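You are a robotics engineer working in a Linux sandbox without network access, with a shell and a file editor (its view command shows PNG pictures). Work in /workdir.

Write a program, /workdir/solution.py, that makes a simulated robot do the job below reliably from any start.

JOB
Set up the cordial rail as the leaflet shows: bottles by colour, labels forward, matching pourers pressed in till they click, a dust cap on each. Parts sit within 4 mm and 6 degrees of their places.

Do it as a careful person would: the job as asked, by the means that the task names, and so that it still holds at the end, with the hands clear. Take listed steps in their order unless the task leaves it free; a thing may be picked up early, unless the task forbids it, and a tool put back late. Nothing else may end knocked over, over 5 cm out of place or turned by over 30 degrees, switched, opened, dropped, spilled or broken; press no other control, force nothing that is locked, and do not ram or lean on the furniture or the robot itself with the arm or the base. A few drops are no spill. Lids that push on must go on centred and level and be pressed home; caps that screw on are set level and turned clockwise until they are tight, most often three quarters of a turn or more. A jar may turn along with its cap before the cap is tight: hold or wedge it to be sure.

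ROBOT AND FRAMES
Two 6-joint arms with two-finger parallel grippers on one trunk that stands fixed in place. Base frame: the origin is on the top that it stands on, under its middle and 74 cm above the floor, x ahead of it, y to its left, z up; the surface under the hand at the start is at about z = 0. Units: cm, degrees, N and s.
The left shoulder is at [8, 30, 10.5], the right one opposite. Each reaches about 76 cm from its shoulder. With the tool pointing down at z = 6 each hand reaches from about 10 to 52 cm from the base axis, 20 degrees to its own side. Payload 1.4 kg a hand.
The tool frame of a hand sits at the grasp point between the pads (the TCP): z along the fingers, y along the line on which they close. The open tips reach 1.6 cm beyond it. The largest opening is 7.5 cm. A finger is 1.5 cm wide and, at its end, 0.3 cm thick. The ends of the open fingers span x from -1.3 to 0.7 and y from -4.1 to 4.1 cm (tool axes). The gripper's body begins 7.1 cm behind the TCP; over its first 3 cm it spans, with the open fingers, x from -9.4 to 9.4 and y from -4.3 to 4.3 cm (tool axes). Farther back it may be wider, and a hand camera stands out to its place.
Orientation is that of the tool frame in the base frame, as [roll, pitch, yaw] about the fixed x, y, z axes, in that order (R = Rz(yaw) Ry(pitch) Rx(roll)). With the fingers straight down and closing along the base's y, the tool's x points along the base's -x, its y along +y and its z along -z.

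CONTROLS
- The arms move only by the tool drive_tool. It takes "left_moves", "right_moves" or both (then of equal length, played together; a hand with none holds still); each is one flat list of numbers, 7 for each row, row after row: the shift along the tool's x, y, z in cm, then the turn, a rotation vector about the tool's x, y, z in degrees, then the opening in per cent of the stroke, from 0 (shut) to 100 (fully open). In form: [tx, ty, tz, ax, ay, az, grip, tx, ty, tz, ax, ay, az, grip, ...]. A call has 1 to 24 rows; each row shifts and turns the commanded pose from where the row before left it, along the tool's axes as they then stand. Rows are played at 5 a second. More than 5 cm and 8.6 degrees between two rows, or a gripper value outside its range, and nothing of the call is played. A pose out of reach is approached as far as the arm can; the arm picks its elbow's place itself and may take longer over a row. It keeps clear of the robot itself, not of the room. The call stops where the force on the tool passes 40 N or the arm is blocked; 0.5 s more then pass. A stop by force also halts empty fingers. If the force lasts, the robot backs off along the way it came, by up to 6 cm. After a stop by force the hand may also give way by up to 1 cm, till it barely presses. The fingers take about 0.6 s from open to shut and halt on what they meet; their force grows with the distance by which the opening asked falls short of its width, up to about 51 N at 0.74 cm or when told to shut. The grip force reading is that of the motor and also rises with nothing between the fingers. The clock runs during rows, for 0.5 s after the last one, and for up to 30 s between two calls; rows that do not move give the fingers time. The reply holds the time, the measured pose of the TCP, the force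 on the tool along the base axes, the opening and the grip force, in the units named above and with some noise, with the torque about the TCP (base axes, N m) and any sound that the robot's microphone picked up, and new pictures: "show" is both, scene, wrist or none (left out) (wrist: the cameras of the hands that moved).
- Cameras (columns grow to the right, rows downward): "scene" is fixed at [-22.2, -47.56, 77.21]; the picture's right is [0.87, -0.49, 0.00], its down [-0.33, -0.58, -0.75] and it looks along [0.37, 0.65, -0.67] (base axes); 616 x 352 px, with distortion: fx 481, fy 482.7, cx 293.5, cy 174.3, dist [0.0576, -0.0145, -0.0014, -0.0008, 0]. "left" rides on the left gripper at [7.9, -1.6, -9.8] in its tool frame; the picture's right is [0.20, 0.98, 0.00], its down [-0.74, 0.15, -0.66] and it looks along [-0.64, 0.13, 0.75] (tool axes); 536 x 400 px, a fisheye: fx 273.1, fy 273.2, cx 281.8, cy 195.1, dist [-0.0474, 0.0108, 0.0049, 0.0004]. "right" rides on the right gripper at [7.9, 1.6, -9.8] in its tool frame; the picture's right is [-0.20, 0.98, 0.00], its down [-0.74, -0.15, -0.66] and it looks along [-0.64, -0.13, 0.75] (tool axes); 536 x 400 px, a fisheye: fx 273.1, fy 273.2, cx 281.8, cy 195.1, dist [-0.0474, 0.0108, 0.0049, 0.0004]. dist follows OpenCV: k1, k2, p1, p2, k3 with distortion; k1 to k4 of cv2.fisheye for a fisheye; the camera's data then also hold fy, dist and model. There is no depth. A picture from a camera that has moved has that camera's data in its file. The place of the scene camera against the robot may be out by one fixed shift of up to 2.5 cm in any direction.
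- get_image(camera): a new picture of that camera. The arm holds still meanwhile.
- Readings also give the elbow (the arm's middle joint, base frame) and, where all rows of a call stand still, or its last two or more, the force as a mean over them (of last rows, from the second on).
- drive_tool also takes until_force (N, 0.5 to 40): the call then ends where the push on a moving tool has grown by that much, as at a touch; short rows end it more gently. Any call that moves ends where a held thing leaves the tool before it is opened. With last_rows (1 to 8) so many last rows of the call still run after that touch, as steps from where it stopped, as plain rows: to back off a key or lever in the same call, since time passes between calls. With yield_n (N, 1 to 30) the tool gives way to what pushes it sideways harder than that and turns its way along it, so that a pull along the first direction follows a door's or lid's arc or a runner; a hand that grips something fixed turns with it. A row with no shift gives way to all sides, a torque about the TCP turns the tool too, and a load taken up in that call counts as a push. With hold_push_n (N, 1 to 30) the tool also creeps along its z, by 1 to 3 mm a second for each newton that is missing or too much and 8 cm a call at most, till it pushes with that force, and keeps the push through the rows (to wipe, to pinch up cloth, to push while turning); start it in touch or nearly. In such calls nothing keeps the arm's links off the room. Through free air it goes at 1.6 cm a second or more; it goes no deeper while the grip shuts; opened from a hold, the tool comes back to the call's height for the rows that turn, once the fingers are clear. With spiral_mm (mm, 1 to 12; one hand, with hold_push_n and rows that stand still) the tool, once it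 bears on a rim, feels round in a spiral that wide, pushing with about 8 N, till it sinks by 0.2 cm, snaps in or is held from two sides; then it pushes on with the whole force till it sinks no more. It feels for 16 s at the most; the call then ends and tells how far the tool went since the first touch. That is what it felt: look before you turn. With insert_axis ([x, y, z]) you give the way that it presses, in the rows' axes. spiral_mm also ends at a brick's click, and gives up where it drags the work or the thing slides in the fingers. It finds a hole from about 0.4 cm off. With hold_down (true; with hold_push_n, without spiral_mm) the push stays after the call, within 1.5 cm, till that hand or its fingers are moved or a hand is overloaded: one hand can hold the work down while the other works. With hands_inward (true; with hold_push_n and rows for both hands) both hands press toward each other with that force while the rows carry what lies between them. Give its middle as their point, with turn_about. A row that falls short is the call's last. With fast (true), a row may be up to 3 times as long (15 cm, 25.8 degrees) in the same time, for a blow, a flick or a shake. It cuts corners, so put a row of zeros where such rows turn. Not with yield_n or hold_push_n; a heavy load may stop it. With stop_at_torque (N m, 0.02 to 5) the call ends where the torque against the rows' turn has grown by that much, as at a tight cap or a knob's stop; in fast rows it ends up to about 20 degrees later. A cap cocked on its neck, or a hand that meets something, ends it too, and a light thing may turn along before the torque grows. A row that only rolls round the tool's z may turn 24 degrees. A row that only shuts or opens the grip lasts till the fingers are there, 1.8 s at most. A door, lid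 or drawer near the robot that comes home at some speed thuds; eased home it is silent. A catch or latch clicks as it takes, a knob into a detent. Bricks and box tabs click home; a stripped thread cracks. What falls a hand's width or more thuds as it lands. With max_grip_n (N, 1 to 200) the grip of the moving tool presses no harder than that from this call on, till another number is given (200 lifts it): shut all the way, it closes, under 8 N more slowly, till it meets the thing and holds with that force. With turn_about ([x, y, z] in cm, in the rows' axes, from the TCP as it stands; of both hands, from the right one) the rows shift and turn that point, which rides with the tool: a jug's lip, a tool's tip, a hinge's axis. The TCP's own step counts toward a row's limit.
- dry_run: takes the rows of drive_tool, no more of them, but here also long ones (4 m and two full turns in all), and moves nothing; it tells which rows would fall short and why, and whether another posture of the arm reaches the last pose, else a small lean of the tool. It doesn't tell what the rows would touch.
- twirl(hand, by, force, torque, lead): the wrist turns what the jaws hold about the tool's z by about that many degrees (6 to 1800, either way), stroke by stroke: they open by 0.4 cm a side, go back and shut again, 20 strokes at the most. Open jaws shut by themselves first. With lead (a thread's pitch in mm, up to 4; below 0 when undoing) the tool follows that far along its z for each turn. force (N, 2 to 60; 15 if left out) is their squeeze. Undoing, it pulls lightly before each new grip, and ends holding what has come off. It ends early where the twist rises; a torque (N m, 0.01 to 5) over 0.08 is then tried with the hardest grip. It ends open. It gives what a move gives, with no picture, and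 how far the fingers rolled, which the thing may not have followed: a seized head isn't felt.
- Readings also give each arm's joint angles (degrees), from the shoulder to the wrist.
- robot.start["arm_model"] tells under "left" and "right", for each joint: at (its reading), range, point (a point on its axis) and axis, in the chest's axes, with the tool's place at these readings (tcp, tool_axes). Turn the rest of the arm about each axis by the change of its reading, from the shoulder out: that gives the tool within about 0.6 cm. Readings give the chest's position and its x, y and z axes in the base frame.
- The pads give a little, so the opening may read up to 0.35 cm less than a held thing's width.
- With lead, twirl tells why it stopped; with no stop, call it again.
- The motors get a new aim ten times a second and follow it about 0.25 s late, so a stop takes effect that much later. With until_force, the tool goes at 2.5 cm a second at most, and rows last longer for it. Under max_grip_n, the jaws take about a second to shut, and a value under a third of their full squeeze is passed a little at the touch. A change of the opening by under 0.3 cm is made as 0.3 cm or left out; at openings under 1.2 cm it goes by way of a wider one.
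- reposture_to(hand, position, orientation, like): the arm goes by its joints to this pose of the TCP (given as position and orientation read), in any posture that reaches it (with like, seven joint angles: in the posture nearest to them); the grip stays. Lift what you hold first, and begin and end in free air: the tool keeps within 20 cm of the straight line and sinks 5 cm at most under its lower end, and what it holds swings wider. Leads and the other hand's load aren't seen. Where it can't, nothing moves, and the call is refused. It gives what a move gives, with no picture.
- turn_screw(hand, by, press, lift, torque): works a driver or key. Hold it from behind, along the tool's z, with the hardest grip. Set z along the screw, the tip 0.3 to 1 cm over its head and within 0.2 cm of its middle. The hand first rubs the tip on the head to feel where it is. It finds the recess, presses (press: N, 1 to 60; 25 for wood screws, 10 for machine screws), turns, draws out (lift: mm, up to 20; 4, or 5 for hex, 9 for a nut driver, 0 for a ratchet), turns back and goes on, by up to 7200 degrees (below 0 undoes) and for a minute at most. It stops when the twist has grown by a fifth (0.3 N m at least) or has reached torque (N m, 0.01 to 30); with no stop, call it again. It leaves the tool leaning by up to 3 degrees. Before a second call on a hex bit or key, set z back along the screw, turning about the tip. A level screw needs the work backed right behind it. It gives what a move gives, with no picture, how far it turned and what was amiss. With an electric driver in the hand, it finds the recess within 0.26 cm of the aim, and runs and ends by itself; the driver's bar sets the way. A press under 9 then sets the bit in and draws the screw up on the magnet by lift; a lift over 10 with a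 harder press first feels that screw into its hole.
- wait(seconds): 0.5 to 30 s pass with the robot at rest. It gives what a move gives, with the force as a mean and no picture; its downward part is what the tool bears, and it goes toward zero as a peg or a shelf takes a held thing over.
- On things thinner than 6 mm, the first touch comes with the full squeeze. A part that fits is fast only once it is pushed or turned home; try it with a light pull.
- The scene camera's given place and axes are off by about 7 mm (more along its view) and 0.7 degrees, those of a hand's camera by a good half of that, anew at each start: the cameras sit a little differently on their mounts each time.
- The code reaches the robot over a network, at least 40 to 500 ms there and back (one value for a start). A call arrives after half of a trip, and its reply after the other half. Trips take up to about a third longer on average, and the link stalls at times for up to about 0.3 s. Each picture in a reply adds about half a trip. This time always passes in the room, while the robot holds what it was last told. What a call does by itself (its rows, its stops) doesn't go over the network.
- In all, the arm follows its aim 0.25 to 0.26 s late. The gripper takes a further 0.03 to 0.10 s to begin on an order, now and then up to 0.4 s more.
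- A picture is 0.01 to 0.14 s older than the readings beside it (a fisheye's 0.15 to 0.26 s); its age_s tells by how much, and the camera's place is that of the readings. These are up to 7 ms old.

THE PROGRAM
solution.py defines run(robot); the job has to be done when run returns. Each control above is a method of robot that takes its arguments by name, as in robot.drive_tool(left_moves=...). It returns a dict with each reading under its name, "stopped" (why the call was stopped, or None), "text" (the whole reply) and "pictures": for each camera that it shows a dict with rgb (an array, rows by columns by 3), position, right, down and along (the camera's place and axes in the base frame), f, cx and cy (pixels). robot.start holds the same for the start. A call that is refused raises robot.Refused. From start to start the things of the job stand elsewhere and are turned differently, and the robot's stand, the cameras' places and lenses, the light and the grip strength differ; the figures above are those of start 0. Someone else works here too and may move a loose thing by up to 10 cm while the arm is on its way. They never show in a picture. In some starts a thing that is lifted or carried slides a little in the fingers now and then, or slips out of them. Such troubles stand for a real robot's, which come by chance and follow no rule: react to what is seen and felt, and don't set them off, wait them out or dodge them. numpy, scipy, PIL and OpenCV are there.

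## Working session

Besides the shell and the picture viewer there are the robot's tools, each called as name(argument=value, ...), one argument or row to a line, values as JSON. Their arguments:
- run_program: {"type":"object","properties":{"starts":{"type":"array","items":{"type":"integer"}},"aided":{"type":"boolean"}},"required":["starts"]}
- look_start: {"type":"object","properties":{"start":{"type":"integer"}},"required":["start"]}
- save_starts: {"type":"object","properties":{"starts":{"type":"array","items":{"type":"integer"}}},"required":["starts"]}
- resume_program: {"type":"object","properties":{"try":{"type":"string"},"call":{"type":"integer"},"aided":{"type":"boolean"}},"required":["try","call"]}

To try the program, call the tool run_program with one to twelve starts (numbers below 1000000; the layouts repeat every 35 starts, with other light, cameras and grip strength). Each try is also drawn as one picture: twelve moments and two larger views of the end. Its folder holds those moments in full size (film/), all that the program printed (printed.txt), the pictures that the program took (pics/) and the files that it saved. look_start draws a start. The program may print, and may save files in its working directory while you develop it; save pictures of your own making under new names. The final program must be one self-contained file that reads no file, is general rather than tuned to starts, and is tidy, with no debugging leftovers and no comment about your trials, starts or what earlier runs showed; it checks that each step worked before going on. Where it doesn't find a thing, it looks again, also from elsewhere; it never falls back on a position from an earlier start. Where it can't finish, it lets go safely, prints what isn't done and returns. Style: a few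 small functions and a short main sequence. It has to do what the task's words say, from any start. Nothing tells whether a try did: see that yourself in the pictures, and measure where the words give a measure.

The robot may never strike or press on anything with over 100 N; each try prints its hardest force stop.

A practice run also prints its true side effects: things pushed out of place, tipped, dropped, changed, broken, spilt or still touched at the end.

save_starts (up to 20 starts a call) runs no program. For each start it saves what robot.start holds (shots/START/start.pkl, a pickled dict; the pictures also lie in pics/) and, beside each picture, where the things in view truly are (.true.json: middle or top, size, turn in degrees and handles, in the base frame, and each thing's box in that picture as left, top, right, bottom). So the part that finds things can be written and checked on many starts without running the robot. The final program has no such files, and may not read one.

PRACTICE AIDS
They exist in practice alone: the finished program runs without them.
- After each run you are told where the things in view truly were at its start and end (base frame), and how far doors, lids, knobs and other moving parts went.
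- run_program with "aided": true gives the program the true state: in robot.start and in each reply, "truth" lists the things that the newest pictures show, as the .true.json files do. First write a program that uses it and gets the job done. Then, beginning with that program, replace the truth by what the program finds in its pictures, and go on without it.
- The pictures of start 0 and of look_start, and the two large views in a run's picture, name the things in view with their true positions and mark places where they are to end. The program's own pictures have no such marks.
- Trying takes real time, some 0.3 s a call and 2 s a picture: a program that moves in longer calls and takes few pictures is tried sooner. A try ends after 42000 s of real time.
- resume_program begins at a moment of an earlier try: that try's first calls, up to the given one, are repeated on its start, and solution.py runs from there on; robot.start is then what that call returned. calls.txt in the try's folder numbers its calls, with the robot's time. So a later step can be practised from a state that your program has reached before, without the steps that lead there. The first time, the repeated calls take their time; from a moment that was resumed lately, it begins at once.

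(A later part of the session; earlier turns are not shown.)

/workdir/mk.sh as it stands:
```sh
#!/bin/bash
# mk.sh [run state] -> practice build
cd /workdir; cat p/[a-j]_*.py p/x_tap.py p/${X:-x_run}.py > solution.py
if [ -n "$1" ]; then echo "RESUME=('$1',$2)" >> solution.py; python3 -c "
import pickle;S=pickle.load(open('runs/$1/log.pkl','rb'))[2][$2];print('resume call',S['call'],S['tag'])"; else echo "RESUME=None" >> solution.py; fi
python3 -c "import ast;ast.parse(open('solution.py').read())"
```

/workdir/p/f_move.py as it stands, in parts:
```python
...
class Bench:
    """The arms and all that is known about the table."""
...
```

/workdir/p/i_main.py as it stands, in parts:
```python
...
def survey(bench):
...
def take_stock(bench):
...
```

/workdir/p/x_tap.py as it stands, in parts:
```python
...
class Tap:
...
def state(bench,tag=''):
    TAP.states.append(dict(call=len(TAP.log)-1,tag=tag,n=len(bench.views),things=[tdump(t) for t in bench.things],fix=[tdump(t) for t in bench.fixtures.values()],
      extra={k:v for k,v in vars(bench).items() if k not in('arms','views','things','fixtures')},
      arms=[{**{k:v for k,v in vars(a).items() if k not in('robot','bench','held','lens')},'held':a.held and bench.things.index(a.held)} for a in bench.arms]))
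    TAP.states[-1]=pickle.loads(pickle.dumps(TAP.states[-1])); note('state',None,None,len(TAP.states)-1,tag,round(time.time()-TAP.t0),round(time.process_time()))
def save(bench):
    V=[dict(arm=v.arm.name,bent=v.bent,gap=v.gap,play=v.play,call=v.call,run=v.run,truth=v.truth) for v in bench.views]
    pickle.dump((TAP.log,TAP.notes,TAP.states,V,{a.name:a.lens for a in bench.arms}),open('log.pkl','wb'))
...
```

```bash
cd /workdir && cat p/x_tap.py p/x_run.py && cat sim.py && cat n.py && cat tmp/rt.py
```

```text
import pickle,sys,time,traceback,os
np.set_printoptions(precision=2,suppress=True,linewidth=200)
class Tap:
    def __init__(s,robot):
        global TAP; TAP=s
        s.r=robot; s.start=robot.start; s.Refused=robot.Refused; s.log=[('start',{},s.strip(robot.start))]; s.notes=[]; s.states=[]; s.t0=time.time()
    def strip(s,r):
        return {k:({c:{a:b for a,b in p.items() if a!='rgb'} for c,p in v.items()} if k=='pictures' else v) for k,v in r.items()}
    def __getattr__(s,n):
        def f(**k):
            r=getattr(s.r,n)(**k); s.log.append((n,k,s.strip(r))); return r
        return f
def tdump(t): return t and {k:(v.copy() if isinstance(v,np.ndarray) else v) for k,v in vars(t).items() if not isinstance(v,Thing)}
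def note(tag,thing=None,view=None,*a): TAP.notes.append((len(TAP.log)-1,tag,tdump(thing),view and view.arm.bench.views.index(view),a))
_init=View.__init__
def _vinit(s,*a):
    _init(s,*a); s.call=len(TAP.log)-1; s.run=None; s.truth=TAP.log[-1][2].get('truth')
View.__init__=_vinit
def state(bench,tag=''):
    TAP.states.append(dict(call=len(TAP.log)-1,tag=tag,n=len(bench.views),things=[tdump(t) for t in bench.things],fix=[tdump(t) for t in bench.fixtures.values()],
      extra={k:v for k,v in vars(bench).items() if k not in('arms','views','things','fixtures')},
      arms=[{**{k:v for k,v in vars(a).items() if k not in('robot','bench','held','lens')},'held':a.held and bench.things.index(a.held)} for a in bench.arms]))
    TAP.states[-1]=pickle.loads(pickle.dumps(TAP.states[-1])); note('state',None,None,len(TAP.states)-1,tag,round(time.time()-TAP.t0),round(time.process_time()))
def save(bench):
    V=[dict(arm=v.arm.name,bent=v.bent,gap=v.gap,play=v.play,call=v.call,run=v.run,truth=v.truth) for v in bench.views]
    pickle.dump((TAP.log,TAP.notes,TAP.states,V,{a.name:a.lens for a in bench.arms}),open('log.pkl','wb'))
def restore(robot,S,V,lens):
    robot.start={**robot.start,'pictures':lens}; bench=Bench(robot)
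    def th(d): t=Thing.__new__(Thing); vars(t).update(pickle.loads(pickle.dumps(d))); return t
    bench.things=[th(d) for d in S['things']]; bench.fixtures={d['kind']:th(d) for d in S['fix']}; vars(bench).update(S['extra'])
    for a,d in zip(bench.arms,S['arms']): vars(a).update(d); a.held=None if d['held'] is None else bench.things[d['held']]
    for d in V:
        v=View.__new__(View); vars(v).update(d); v.arm=bench.arms[d['arm']=='right']; v.features=v.tints=None; v.place(v.play); bench.views.append(v)
    return bench
import glob
def load5(run): return pickle.load(open(f'/workdir/runs/{run}/log.pkl','rb'))
def with_pics(run,log,V):
    F={}
    for cam in BASES:
        fs=sorted(glob.glob(f'/workdir/runs/{run}/pics/*_{cam}.png'),key=lambda f:int(os.path.basename(f).split('_')[0]))
        cs=[i for i,l in enumerate(log) if i and cam in l[2].get('pictures',{})]; F[cam]=dict(zip(cs[::-1],fs[::-1]))
    for d in V:
        d['run']=d['run'] or F[d['arm']][d['call']]; d['rgb']=cv2.imread(d['run'])[:,:,::-1].copy()
    return V
def resumed(robot,run,k):
    log,notes,S,V,lens=load5(run); return restore(robot,S[k],with_pics(run,log,V[:S[k]['n']]),lens)
def run(robot):
    robot=Tap(robot); bench=resumed(robot,*RESUME) if RESUME else Bench(robot)
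    try:
        if not RESUME: survey(bench)
        bench.things=[]; take_stock(bench); state(bench,'stock')
        get=lambda k,c:[t for t in bench.things if t.kind==k and t.colour==c and (k!='cap' or t.middle[2]<9)][0]
        rail=bench.fixtures['rail']; print(rail.tags)
        for k,c in [('bottle',1),('bottle',3),('bottle',2),('bottle',0),*product(('pourer','cap'),range(4))]:
            thing=get(k,DARK if k=='cap' else c)
            goal={'bottle':Place(shift(0,POCKETS[c],.5)@turn(Z,180),rail,3),'pourer':Place(shift(z=15.5),get('bottle',c),1),'cap':Place(shift(z=3),get('pourer',c),4.6)}[k]
            for _ in range(2):
                cost,arm,hold,place=plan_move(bench,thing,goal); print(thing.name,round(cost,1),arm.name,round(np.degrees(np.arccos(-hold[2,2]))),place is goal)
                if cost==np.inf: break
                pick(arm,thing,hold); state(bench,'picked'); put(arm,place); let_go(arm,thing,GRIPS[k]); state(bench,'put')
                if place is goal:
                    if k=='pourer': press(bench,thing); state(bench,'pressed')
                    break
    except Exception: print(traceback.format_exc()[-500:])
    finally: state(bench,'end'); save(bench)
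exec(open('/workdir/dev.py').read()); ALL()
from lay import things as truth0
def bench_of(s):
    log,notes,S,V,lens=load5('017_start2'); R=type('R',(),{})(); R.start=log[0][2]; R.Refused=Exception
    B=restore(Tap(R),S[0],[],lens); T=truth0(s); rail=None
    for f in sorted(glob.glob('runs/*/log.pkl'))[::-1]:
        r=f.split('/')[1]
        if int(r[:3])>=17 and int(r.split('start')[1])%35==s:
            l=load5(r)
            if l[2][0]['tag']=='stock' and l[2][0]['call']: 
                rail=mkthing(l[2][0]['fix'][0]); T+=[t for t in truth(l[0][:l[2][0]['call']]) if not any(u['name']==t['name'] and norm(np.subtract(u['centre'],t['centre']))<1 for u in T)]; break
    L=[t for t in T if t['name']=='leaflet']; H=[t for t in T if t['name']=='pourer holder'][0]
    if not L: return None
    L=L[0]; yaw=-45 if s in(3,5,9,11,14,15,16,21,26) else 0
    rail=rail or Thing('rail',shift(*L['centre'][:2])@turn(Z,yaw)@shift(-24,3),tags=(0,1,2,3))
    B.fixtures={'rail':rail,'holder':Thing('holder',shift(*H['centre'][:2])@turn(Z,H['yaw']+90)),'leaflet':Thing('leaflet',shift(*L['centre'][:2])@turn(Z,L['yaw']+90)@shift(-9.65))}
    B.things=true_things(T)
    for a in B.arms: a.set_errors(np.zeros(15)); a.motors=mirrored(a,PARKED)
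    B.s=s; return B
def go(arm,tool):
    for o in arm.bench.arms:
        if o is not arm: o.motors=mirrored(o,PARKED)
    q=arm.solve(tool)
    try: n=len(route(arm,q))
    except Setback: n='X'; pickle.dump((arm.name,arm.motors,q,arm.gap,arm.in_hand,arm.held and arm.bench.things.index(arm.held),[t.pose for t in arm.bench.things]),open(f'tmp/route{arm.bench.s}.pkl','wb'))
    arm.motors=q-sag(q); return str(n)
def lean(h): return round(180-angle_of(h[Z,X]*-1,h[Z,Z])%360)

def why(B,th,pose):
    out=[]
    for arm in B.arms:
        g=GRIPS[th.kind][-1]; T=pose@g.holds(); J=[joints_for(arm.base,t) for t in (T,T@BACK,LIFTS[th.kind]@T)]; ok=(np.min([arm.leeway(j) for j in J],0)>2)&(abs(T[...,2,1])<.52)
        if not ok.any(): out.append('unreach'); continue
        S=[('table',[]),('keep',KEEP_OUT),('robot',robot_solids())]+[(t.name,t.solids()) for t in [*B.fixtures.values(),*B.things] if t is not th]
        R=np.array([[clearance(arm,j[ok],s,g.opening)-sp for j,sp in zip(J,(0,.4,.4))] for _,s in S]); b=R.min((0,1)).argmax(); i,k=np.unravel_index(R[:,:,b].argmin(),R.shape[:2])
        out.append(f'{S[i][0]}@{k}:{R[i,k,b]:.1f}')
    return '('+','.join(out)+')'
def job(s,routes=True):
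    B=bench_of(s); t0=time.time(); out=f'{s}: '
    if not B: return
    rail=B.fixtures['rail']; seats={c:rail for c in range(4)}
    for k in BULK:
        P={c:{'bottle':Place(shift(0,POCKETS[c],.5)@turn(Z,180),rail,3),'pourer':Place(shift(z=15.5),seats[c],1),'cap':Place(shift(z=3),seats[c],4.6)}[k] for c in seats}
        todo=[t for t in B.things if t.kind==k and (k=='cap' or t.colour in P)]; seats={}
        for _ in range(12):
            if not todo or not P: break
            m,c=min(((plan_move(B,t,P[c]),c) for t in todo for c in P if k=='cap' or t.colour==c),key=lambda p:p[0].cost); th=m.thing
            m=plan_move(B,th,P[c],40); cost,arm,hold,place,g=m.cost,m.arm,m.hold,m.place,m.grip
            if cost==np.inf: out+=f' {k[0]}{c}INF!{th.middle}{why(B,th,th.pose)}{why(B,th,P[c].pose)}'; todo.remove(th); th.pose=P.pop(c).pose; seats[c]=th; continue
            w=why(B,th,th.pose) if hold_costs(B,th,th.pose).min()>6 else ''
            arm.gap=g.opening; r=go(arm,th.pose@hold@BACK); th.moves+=1
            q=arm.solve(LIFTS[th.kind]@th.pose@hold); arm.motors=q-sag(q); arm.held,arm.in_hand,arm.gap=th,inv(hold),g.width
            sp=SPINS[(awkwardness(arm,th,g,place.pose@turn(Z,SPINS)@hold)+label_costs(th,SPINS)).argmin()]; th.pose=place.pose@turn(Z,sp)
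            r+=go(arm,LIFTS[k]@th.pose@hold); arm.held=None; arm.gap=g.opening; q=arm.solve(th.pose@hold@BACK); arm.motors=q-sag(q)
            done=place is P[c] and (k!='bottle' or sp==0)
            if cost>7 or not done or 'X' in r: out+=f" {k[0]}{c}{arm.name[0].upper()}{lean(hold)}{chr(39)*GRIPS[k].index(g)}:{cost:.0f}"+w+('' if done else '>' if place is not P[c] else '~')+(' ROUTE'+r if 'X' in r else '')
            if done:
                todo.remove(th); seats[c]=th; del P[c]
                if k=='pourer':
                    m=plan_press(B,th); st=np.abs(spring(m.arm.solve(level(th.pose)@m.hold),-33)).max()
                    if st>17: out+=f' strain{st:.0f}'
        if todo: out+=f' LEFT{len(todo)}'
    print(out,f'[{time.time()-t0:.0f}s]',flush=True)
if __name__=='__main__':
  for s in map(int,sys.argv[1:]): job(s)
exec(open('/workdir/dev.py').read()); ALL()
notes_of(sys.argv[1],*map(int,sys.argv[2:4]),tags=sys.argv[4:] or None)
exec(open('/workdir/sim.py').read().split("if __name__")[0])
for s in map(int,sys.argv[1:]):
    B=bench_of(s); n,m,q,gap,ih,h,P=pickle.load(open(f'tmp/route{s}.pkl','rb')); a=B.arms[n=='right']
    for t,p in zip(B.things,P): t.pose=p
    a.motors,a.gap,a.in_hand,a.held=m,gap,ih,None if h is None else B.things[h]; L=np.linspace(a.joints,q,24)
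    print(s,n,a.joints,q,a.held and a.held.name); print(clearance(a,L,obstacles(a),gap,a.held,ih)); print(a.leeway(L).round()); print(links(a.base,L)[-1][::6,:3,3])
```

View /workdir/start0/pics/000_scene.png

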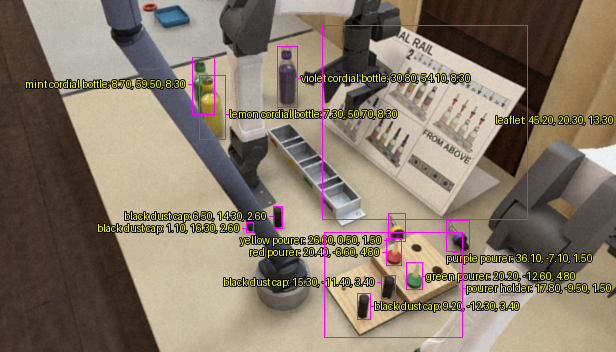

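```bash
cd /workdir && cat dev.py && cat c.py v.py tx.py msgs.py lay.py && ls runs | tr '\n' ' ' && df -h . | tail -1
```

```text
import pickle,glob,sys,os,time,json
from mont import montage
def use(*parts):
    for n in parts: exec(compile(open(f'/workdir/p/{n}.py').read(),f'p/{n}.py','exec'),globals())
use('a_geom')
np.set_printoptions(precision=2,suppress=True,linewidth=220)
def load(run): return pickle.load(open(f'runs/{run}/log.pkl','rb'))
_P={}
def pic(run,call,cam):
    if (run,cam) not in _P:
        fs=sorted(glob.glob(f'runs/{run}/pics/*_{cam}.png'),key=lambda f:int(os.path.basename(f).split('_')[0]))
        _P[run,cam]=dict(zip([i for i,l in enumerate(load(run)[0]) if cam in l[2].get('pictures',{})],fs))
    return cv2.imread(_P[run,cam][call])[:,:,::-1].copy()
def truth(log):
    T=[]
    for _,_,r in log:
        for t in r.get('truth',[]):
            if 'centre' in t and not any(u['name']==t['name'] and norm(np.subtract(u['centre'],t['centre']))<.8 for u in T): T.append(t)
    return T
def show(ims,cols,k=1,flip=True,labels=None):
    out=[]
    for i,im in enumerate(ims):
        im=im[:,:,::-1]
        if flip: im=im[::-1,::-1]
        im=cv2.resize(im,None,fx=k,fy=k,interpolation=cv2.INTER_CUBIC if k>1 else cv2.INTER_AREA); cv2.putText(im,str(labels[i] if labels else i),(4,16),0,.5,(0,255,0),1); out.append(im)
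    montage(out,cols)
class Fake:
    def __init__(s,run,log):
        s.start=dict(log[0][2]); s.start['pictures']={c:{**p,'rgb':pic(run,0,c)} for c,p in s.start['pictures'].items()}
def survey_views(run):
    log,notes=load(run); R=Fake(run,log); arms={h:Arm(R,h,None) for h in BASES}; V=[]
    for a in arms.values(): a.first_bent=a.bent; a.errors=np.zeros(15)
    for n in notes:
        if n[1]=='view':
            a=arms[n[2]]; a.motors,a.heading,a.gap=n[3:6]; V.append(View(a,pic(run,n[0],n[2])))
    return list(arms.values()),V,truth(log)
S8=[f'008_start{s}' for s in (0,1,2,3,4,5,6,7,8,9,11)]
def calibrated(run,again=False):
    arms,V,T=survey_views(run); f=f'runs/{run}/cal2.pkl'
    for a in arms: a.tip_pixels=find_fingertips([v for v in V if v.arm is a])
    if again or not os.path.exists(f):
        calibrate(arms,V); pickle.dump(([a.errors for a in arms],[v.play for v in V]),open(f,'wb'))
    E,Pl=pickle.load(open(f,'rb'))
    for a,e in zip(arms,E): a.set_errors(e)
    for v,p in zip(V,Pl): v.place(p)
    return arms,V,T
NAMES={'cherry':0,'red':0,'lemon':1,'yellow':1,'mint':2,'green':2,'violet':3,'purple':3}
def crop(v,at,half,n=240,img=None):
    a=np.array(at)-v.eye; d=norm(a); a=a/d; r=unit(np.cross(a,UP)); dn=np.cross(a,r); f=n/2/half*d
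    yy,xx=np.mgrid[:n,:n]; W=a+((xx-n/2)[...,None]*r+(yy-n/2)[...,None]*dn)/f
    u=v.pixels(v.eye+W).astype(np.float32); im=cv2.remap(v.rgb if img is None else img,u,None,cv2.INTER_CUBIC)
    def pr(Y): Y=(np.array(Y)-v.eye)@np.c_[r,dn,a]; return Y[...,:2]/Y[...,2:]*f+n/2
    return im,pr
def dots(im,px,c=(0,255,255),r=1):
    for p in np.reshape(px,(-1,2)):
        if np.isfinite(p).all() and abs(p).max()<5000: cv2.circle(im,(int(p[0]*16),int(p[1]*16)),int(r*16),c,-1,cv2.LINE_AA,4)
def side(v,at,zr,half=4,k=40,step=1):
    at=np.array([at[0],at[1],0.]); r=unit(np.cross(at-v.eye,UP)); xs=np.arange(-half,half,1/k); zs=np.arange(zr[1],zr[0],-1/k)
    im=cv2.remap(v.rgb,v.pixels(at+xs[None,:,None]*r+zs[:,None,None]*UP).astype(np.float32),None,cv2.INTER_CUBIC)
    for z in np.arange(np.ceil(zr[0]),zr[1],step):
        cv2.putText(im,f'{z:g}',(0,int((zr[1]-z)*k)+3),0,.4,(0,0,255),1)
        for x in np.arange(-half+1,half,step): dots(im,np.array([(x+half)*k,(zr[1]-z)*k]))
    return im
def xyz(T): return np.r_[T[:3,3],angle_of(T[1,0],T[0,0])]
def true_things(T):
    out=[]
    for t in T:
        w=t['name'].split(); k=w[-1]
        if k in BULK:
            th=Thing(k,shift(*t['centre'])@turn(Z,t['yaw'])@turn(Y,t['tilt'] if t['tilt']>30 else 0)@shift(z=-BULK[k][-1][1]/2),NAMES.get(w[0],DARK)); th.t=t; out.append(th)
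    return out
def versus(th,TT):
    u=min([u for u in TT if u.name==th.name],key=lambda u:norm(u.middle-th.middle)); c=u.pose[:3,2]@th.pose[:3,2]
    return u,th.middle-u.middle,np.degrees(np.arccos(np.clip(abs(c) if th.kind=='cap' else c,-1,1)))
def draw(th,v,half=6,n=200,txt=''):
    im,pr=crop(v,th.middle if th.kind in BULK else th.pose[:3,3],half,n); dots(im,pr(apply(th.pose,outline(th,v.eye)[0])),r=.5); cv2.putText(im,txt,(4,n-6),0,.45,(255,0,0),1); return im
def ALL(): use(*[os.path.basename(f)[:-3] for f in sorted(glob.glob('/workdir/p/[b-j]_*.py'))],'x_tap')
def mkthing(d): t=Thing.__new__(Thing); vars(t).update(pickle.loads(pickle.dumps(d))); return t
def opened(run,k=-1):
    log,notes,S,V,lens=load5(run); R=type('R',(),{})(); R.start=log[0][2]; R.Refused=Exception
    return restore(Tap(R),S[k],with_pics(run,log,V if k==-1 else V[:S[k]['n']]),lens),log,notes
def fm(x): return f'{x:.2f}' if isinstance(x,float) else str(x)
def notes_of(run,lo=0,hi=9999,tags=None):
    B,log,notes=opened(run)
    for c,tag,d,vi,a in notes:
        if lo<=c<=hi and (not tags or tag in tags):
            s=f'{c} {tag} '+(mkthing(d).name if d else '')+(f' v{vi}' if vi is not None else '')+' '+' '.join(map(fm,a))
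            if vi is not None and d and B.views[vi].truth:
                try: u,e,an=versus(mkthing(d),true_things(B.views[vi].truth)); s+=f" | true {u.t['centre']} t{u.t['tilt']} y{u.t['yaw']:.0f} err {e} tilt {np.degrees(np.arccos(min(1,d['pose'][2,2]))):.1f}"
                except ValueError: pass
            print(s)
    return B,log,notes
def full(run,vis,k=1.15,cols=3):
    B,log,notes=opened(run); M={vi:cv2.resize(B.views[vi].rgb,None,fx=k,fy=k,interpolation=cv2.INTER_CUBIC) for vi in vis}
    for c,tag,d,vi,a in notes:
        if vi in vis and d: t=mkthing(d); v=B.views[vi]; dots(M[vi],(v.pixels(apply(t.pose,outline(t,v.eye)[0]))+.5)*k-.5,r=.6)
    show(list(M.values()),cols,labels=vis)
exec(open('/workdir/dev.py').read()); ALL()
run=sys.argv[1]; vis=list(map(int,sys.argv[2:])); B,log,notes=opened(run); ims=[]; H=float(os.environ.get('H',5)); N=int(os.environ.get('N',300))
for vi in vis:
    v=B.views[vi]; T=[mkthing(d) for c,tag,d,k,a in notes if k==vi and d]; th=T[0]
    im,pr=crop(v,th.middle,H*(2.2 if th.kind=='bottle' else 1),N)
    if not os.environ.get('RAW'):
        for t in T: dots(im,pr(apply(t.pose,outline(t,v.eye)[0])),r=.5)
    ims.append(im)
show(ims,min(len(ims),1500//N),flip=False,labels=vis)
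exec(open('/workdir/dev.py').read()); ALL()
full(sys.argv[1],list(map(int,sys.argv[2:])),1)
exec(open('/workdir/dev.py').read()); ALL()
log=load5(sys.argv[1])[0]; lo,hi=map(int,sys.argv[2:4])
for i,(n,k,r) in enumerate(log):
    if i and n!='get_image':
        x=[l for l in r['text'].split('\n') if l.split(':')[0] not in r]; ks=[f'{q}={r[q]}' for q in r if not q.startswith(('left','right','chest','time','text','pictures','truth')) and r[q]]
        h='left' if 'left_moves' in k else 'right'
        if lo<=i<=hi: print(i,n,r[h+'_joint angles'],r[h+'_position'],r[h+'_force'],r[h+'_finger_gap'],x,ks)
        elif (x or ks) and n=='drive_tool': print(i,x,ks)
import pickle,glob,sys
STD={'stopped','text','time','chest position','chest axes','truth','pictures','arm_model'}|{f'{h}_{k}' for h in('left','right') for k in('position','orientation','force','ft_torque','finger_gap','grasp_force','joint angles','elbow')}
for f in sorted(glob.glob('runs/*/log.pkl')):
    if len(sys.argv)>1 and not any(a in f for a in sys.argv[1:]): continue
    try: log=pickle.load(open(f,'rb'))[0]
    except Exception as e: print(f,e); continue
    if not isinstance(log,list): continue
    n=0
    for i,l in enumerate(log):
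        r=l[2]
        x={k:v for k,v in r.items() if k not in STD and 'mean' not in k and 'joints allow' not in k and k!='taken'}
        if x and n<14: n+=1; print(f.split('/')[1],i,l[0],str(x)[:330])
import json,pickle,glob,numpy as np,cv2
def things(s):
    T={}
    for c in ['scene','left','right']:
        for t in json.load(open(f'shots/{s}/pics/000_{c}.true.json'))['things']:
            T[(t['name'],tuple(t.get('centre',t.get('top',[]))))]=t
    return list(T.values())
COL={'cherry':(0,0,255),'red':(0,0,255),'lemon':(0,200,220),'yellow':(0,200,220),'mint':(0,160,0),'green':(0,160,0),'violet':(200,0,140),'purple':(200,0,140),'black':(0,0,0),'leaflet':(150,150,150),'pourer':(50,120,180)}
if __name__=='__main__':
  ims=[]
  names=set()
  for s in range(35):
    k=2.3
    im=np.full((250,370,3),255,np.uint8)
    P=lambda x,y:(int(185-k*y),int(220-k*x))
    for y in(30,-30): 
        cv2.circle(im,P(6,y),int(4*k),(90,90,90),-1)
        cv2.circle(im,P(6,y),int(50*k),(220,220,220),1)
    cv2.circle(im,P(0,0),int(4.5*k),(160,90,90),-1)
    n=0
    for t in things(s):
        names.add(t['name'])
        c=COL.get(t['name'].split()[0],(255,0,0)); x,y,z=t['centre']; a=np.radians(t['yaw'])
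        n+=1
        if t['name'] in('leaflet','pourer holder'):
            w,h=t['size'][:2]
            pts=[P(x+np.cos(a)*u*w/2-np.sin(a)*v*h/2,y+np.sin(a)*u*w/2+np.cos(a)*v*h/2) for u,v in((1,1),(1,-1),(-1,-1),(-1,1))]
            cv2.polylines(im,[np.array(pts)],True,c,1)
        elif t['tilt']>30: cv2.drawMarker(im,P(x,y),c,cv2.MARKER_TILTED_CROSS,7,2)
        else: cv2.circle(im,P(x,y),int(t['size'][0]/2*k+.5),c,-1)
    cv2.putText(im,f'{s} n={n}',(5,20),0,.6,(0,0,0),1); cv2.rectangle(im,(0,0),(369,249),(0,0,0))
    ims.append(im)
  cv2.imwrite('tmp/lay.png',np.vstack([np.hstack(ims[i:i+5]) for i in range(0,35,5)]))
  print(names)
003_start33 004_start2 005_start2 006_start2 006_start37 006_start72 007_start2 008_start0 008_start1 008_start10 008_start11 008_start2 008_start3 008_start4 008_start5 008_start6 008_start7 008_start8 008_start9 009_start5 009_start7 010_start2 010_start4 011_start2 012_start2 013_start2 014_start2 015_start2 016_start2 016_start4 016_start7 017_start2 017_start4 017_start7 018_start4 /dev/vda        252G  2.3G   79G   3% /
```

View /workdir/tmp/lay.png

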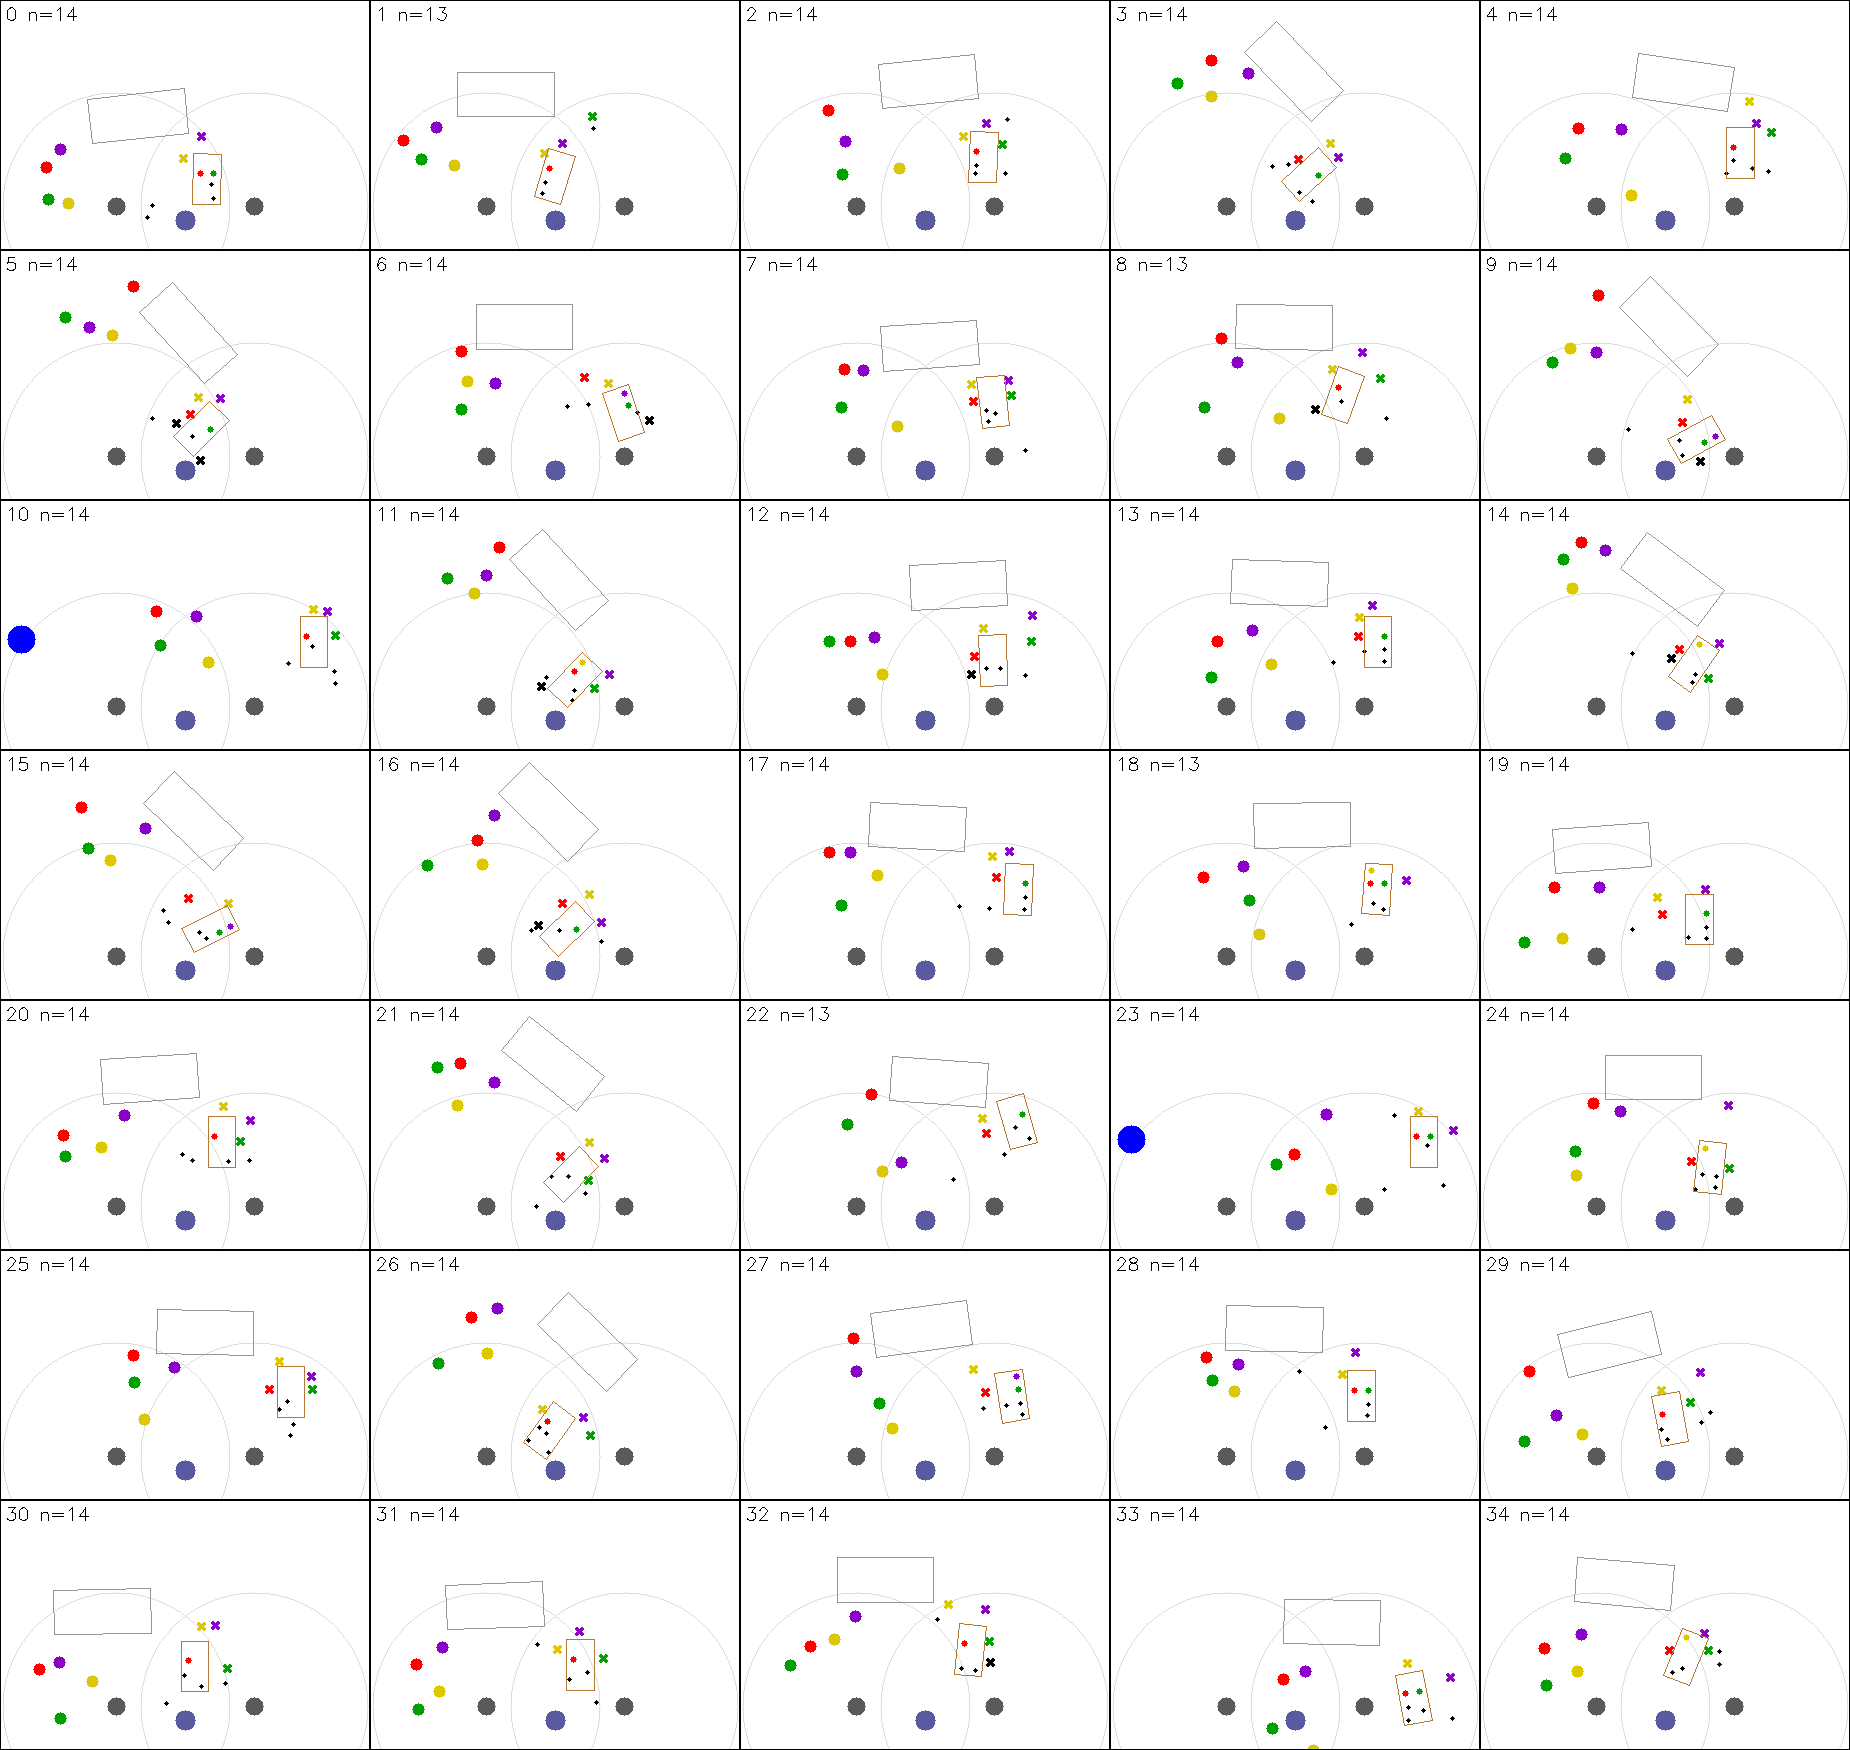

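```bash
cd /workdir && cat > p/x_survey.py <<'E'
def run(robot):
    robot=Tap(robot); bench=Bench(robot)
    try:
        survey(bench); take_stock(bench); state(bench,'stock'); print(len(bench.things))
    except Exception: print(traceback.format_exc()[-500:])
    finally: state(bench,'end'); save(bench)
E
X=x_survey ./mk.sh; (OMP_NUM_THREADS=1 python3 sim.py 5 7 8 9 12 13 16 17 22 24 25 29 33 > tmp/sim1.txt 2>&1 &)
```

```text
(no output)
```

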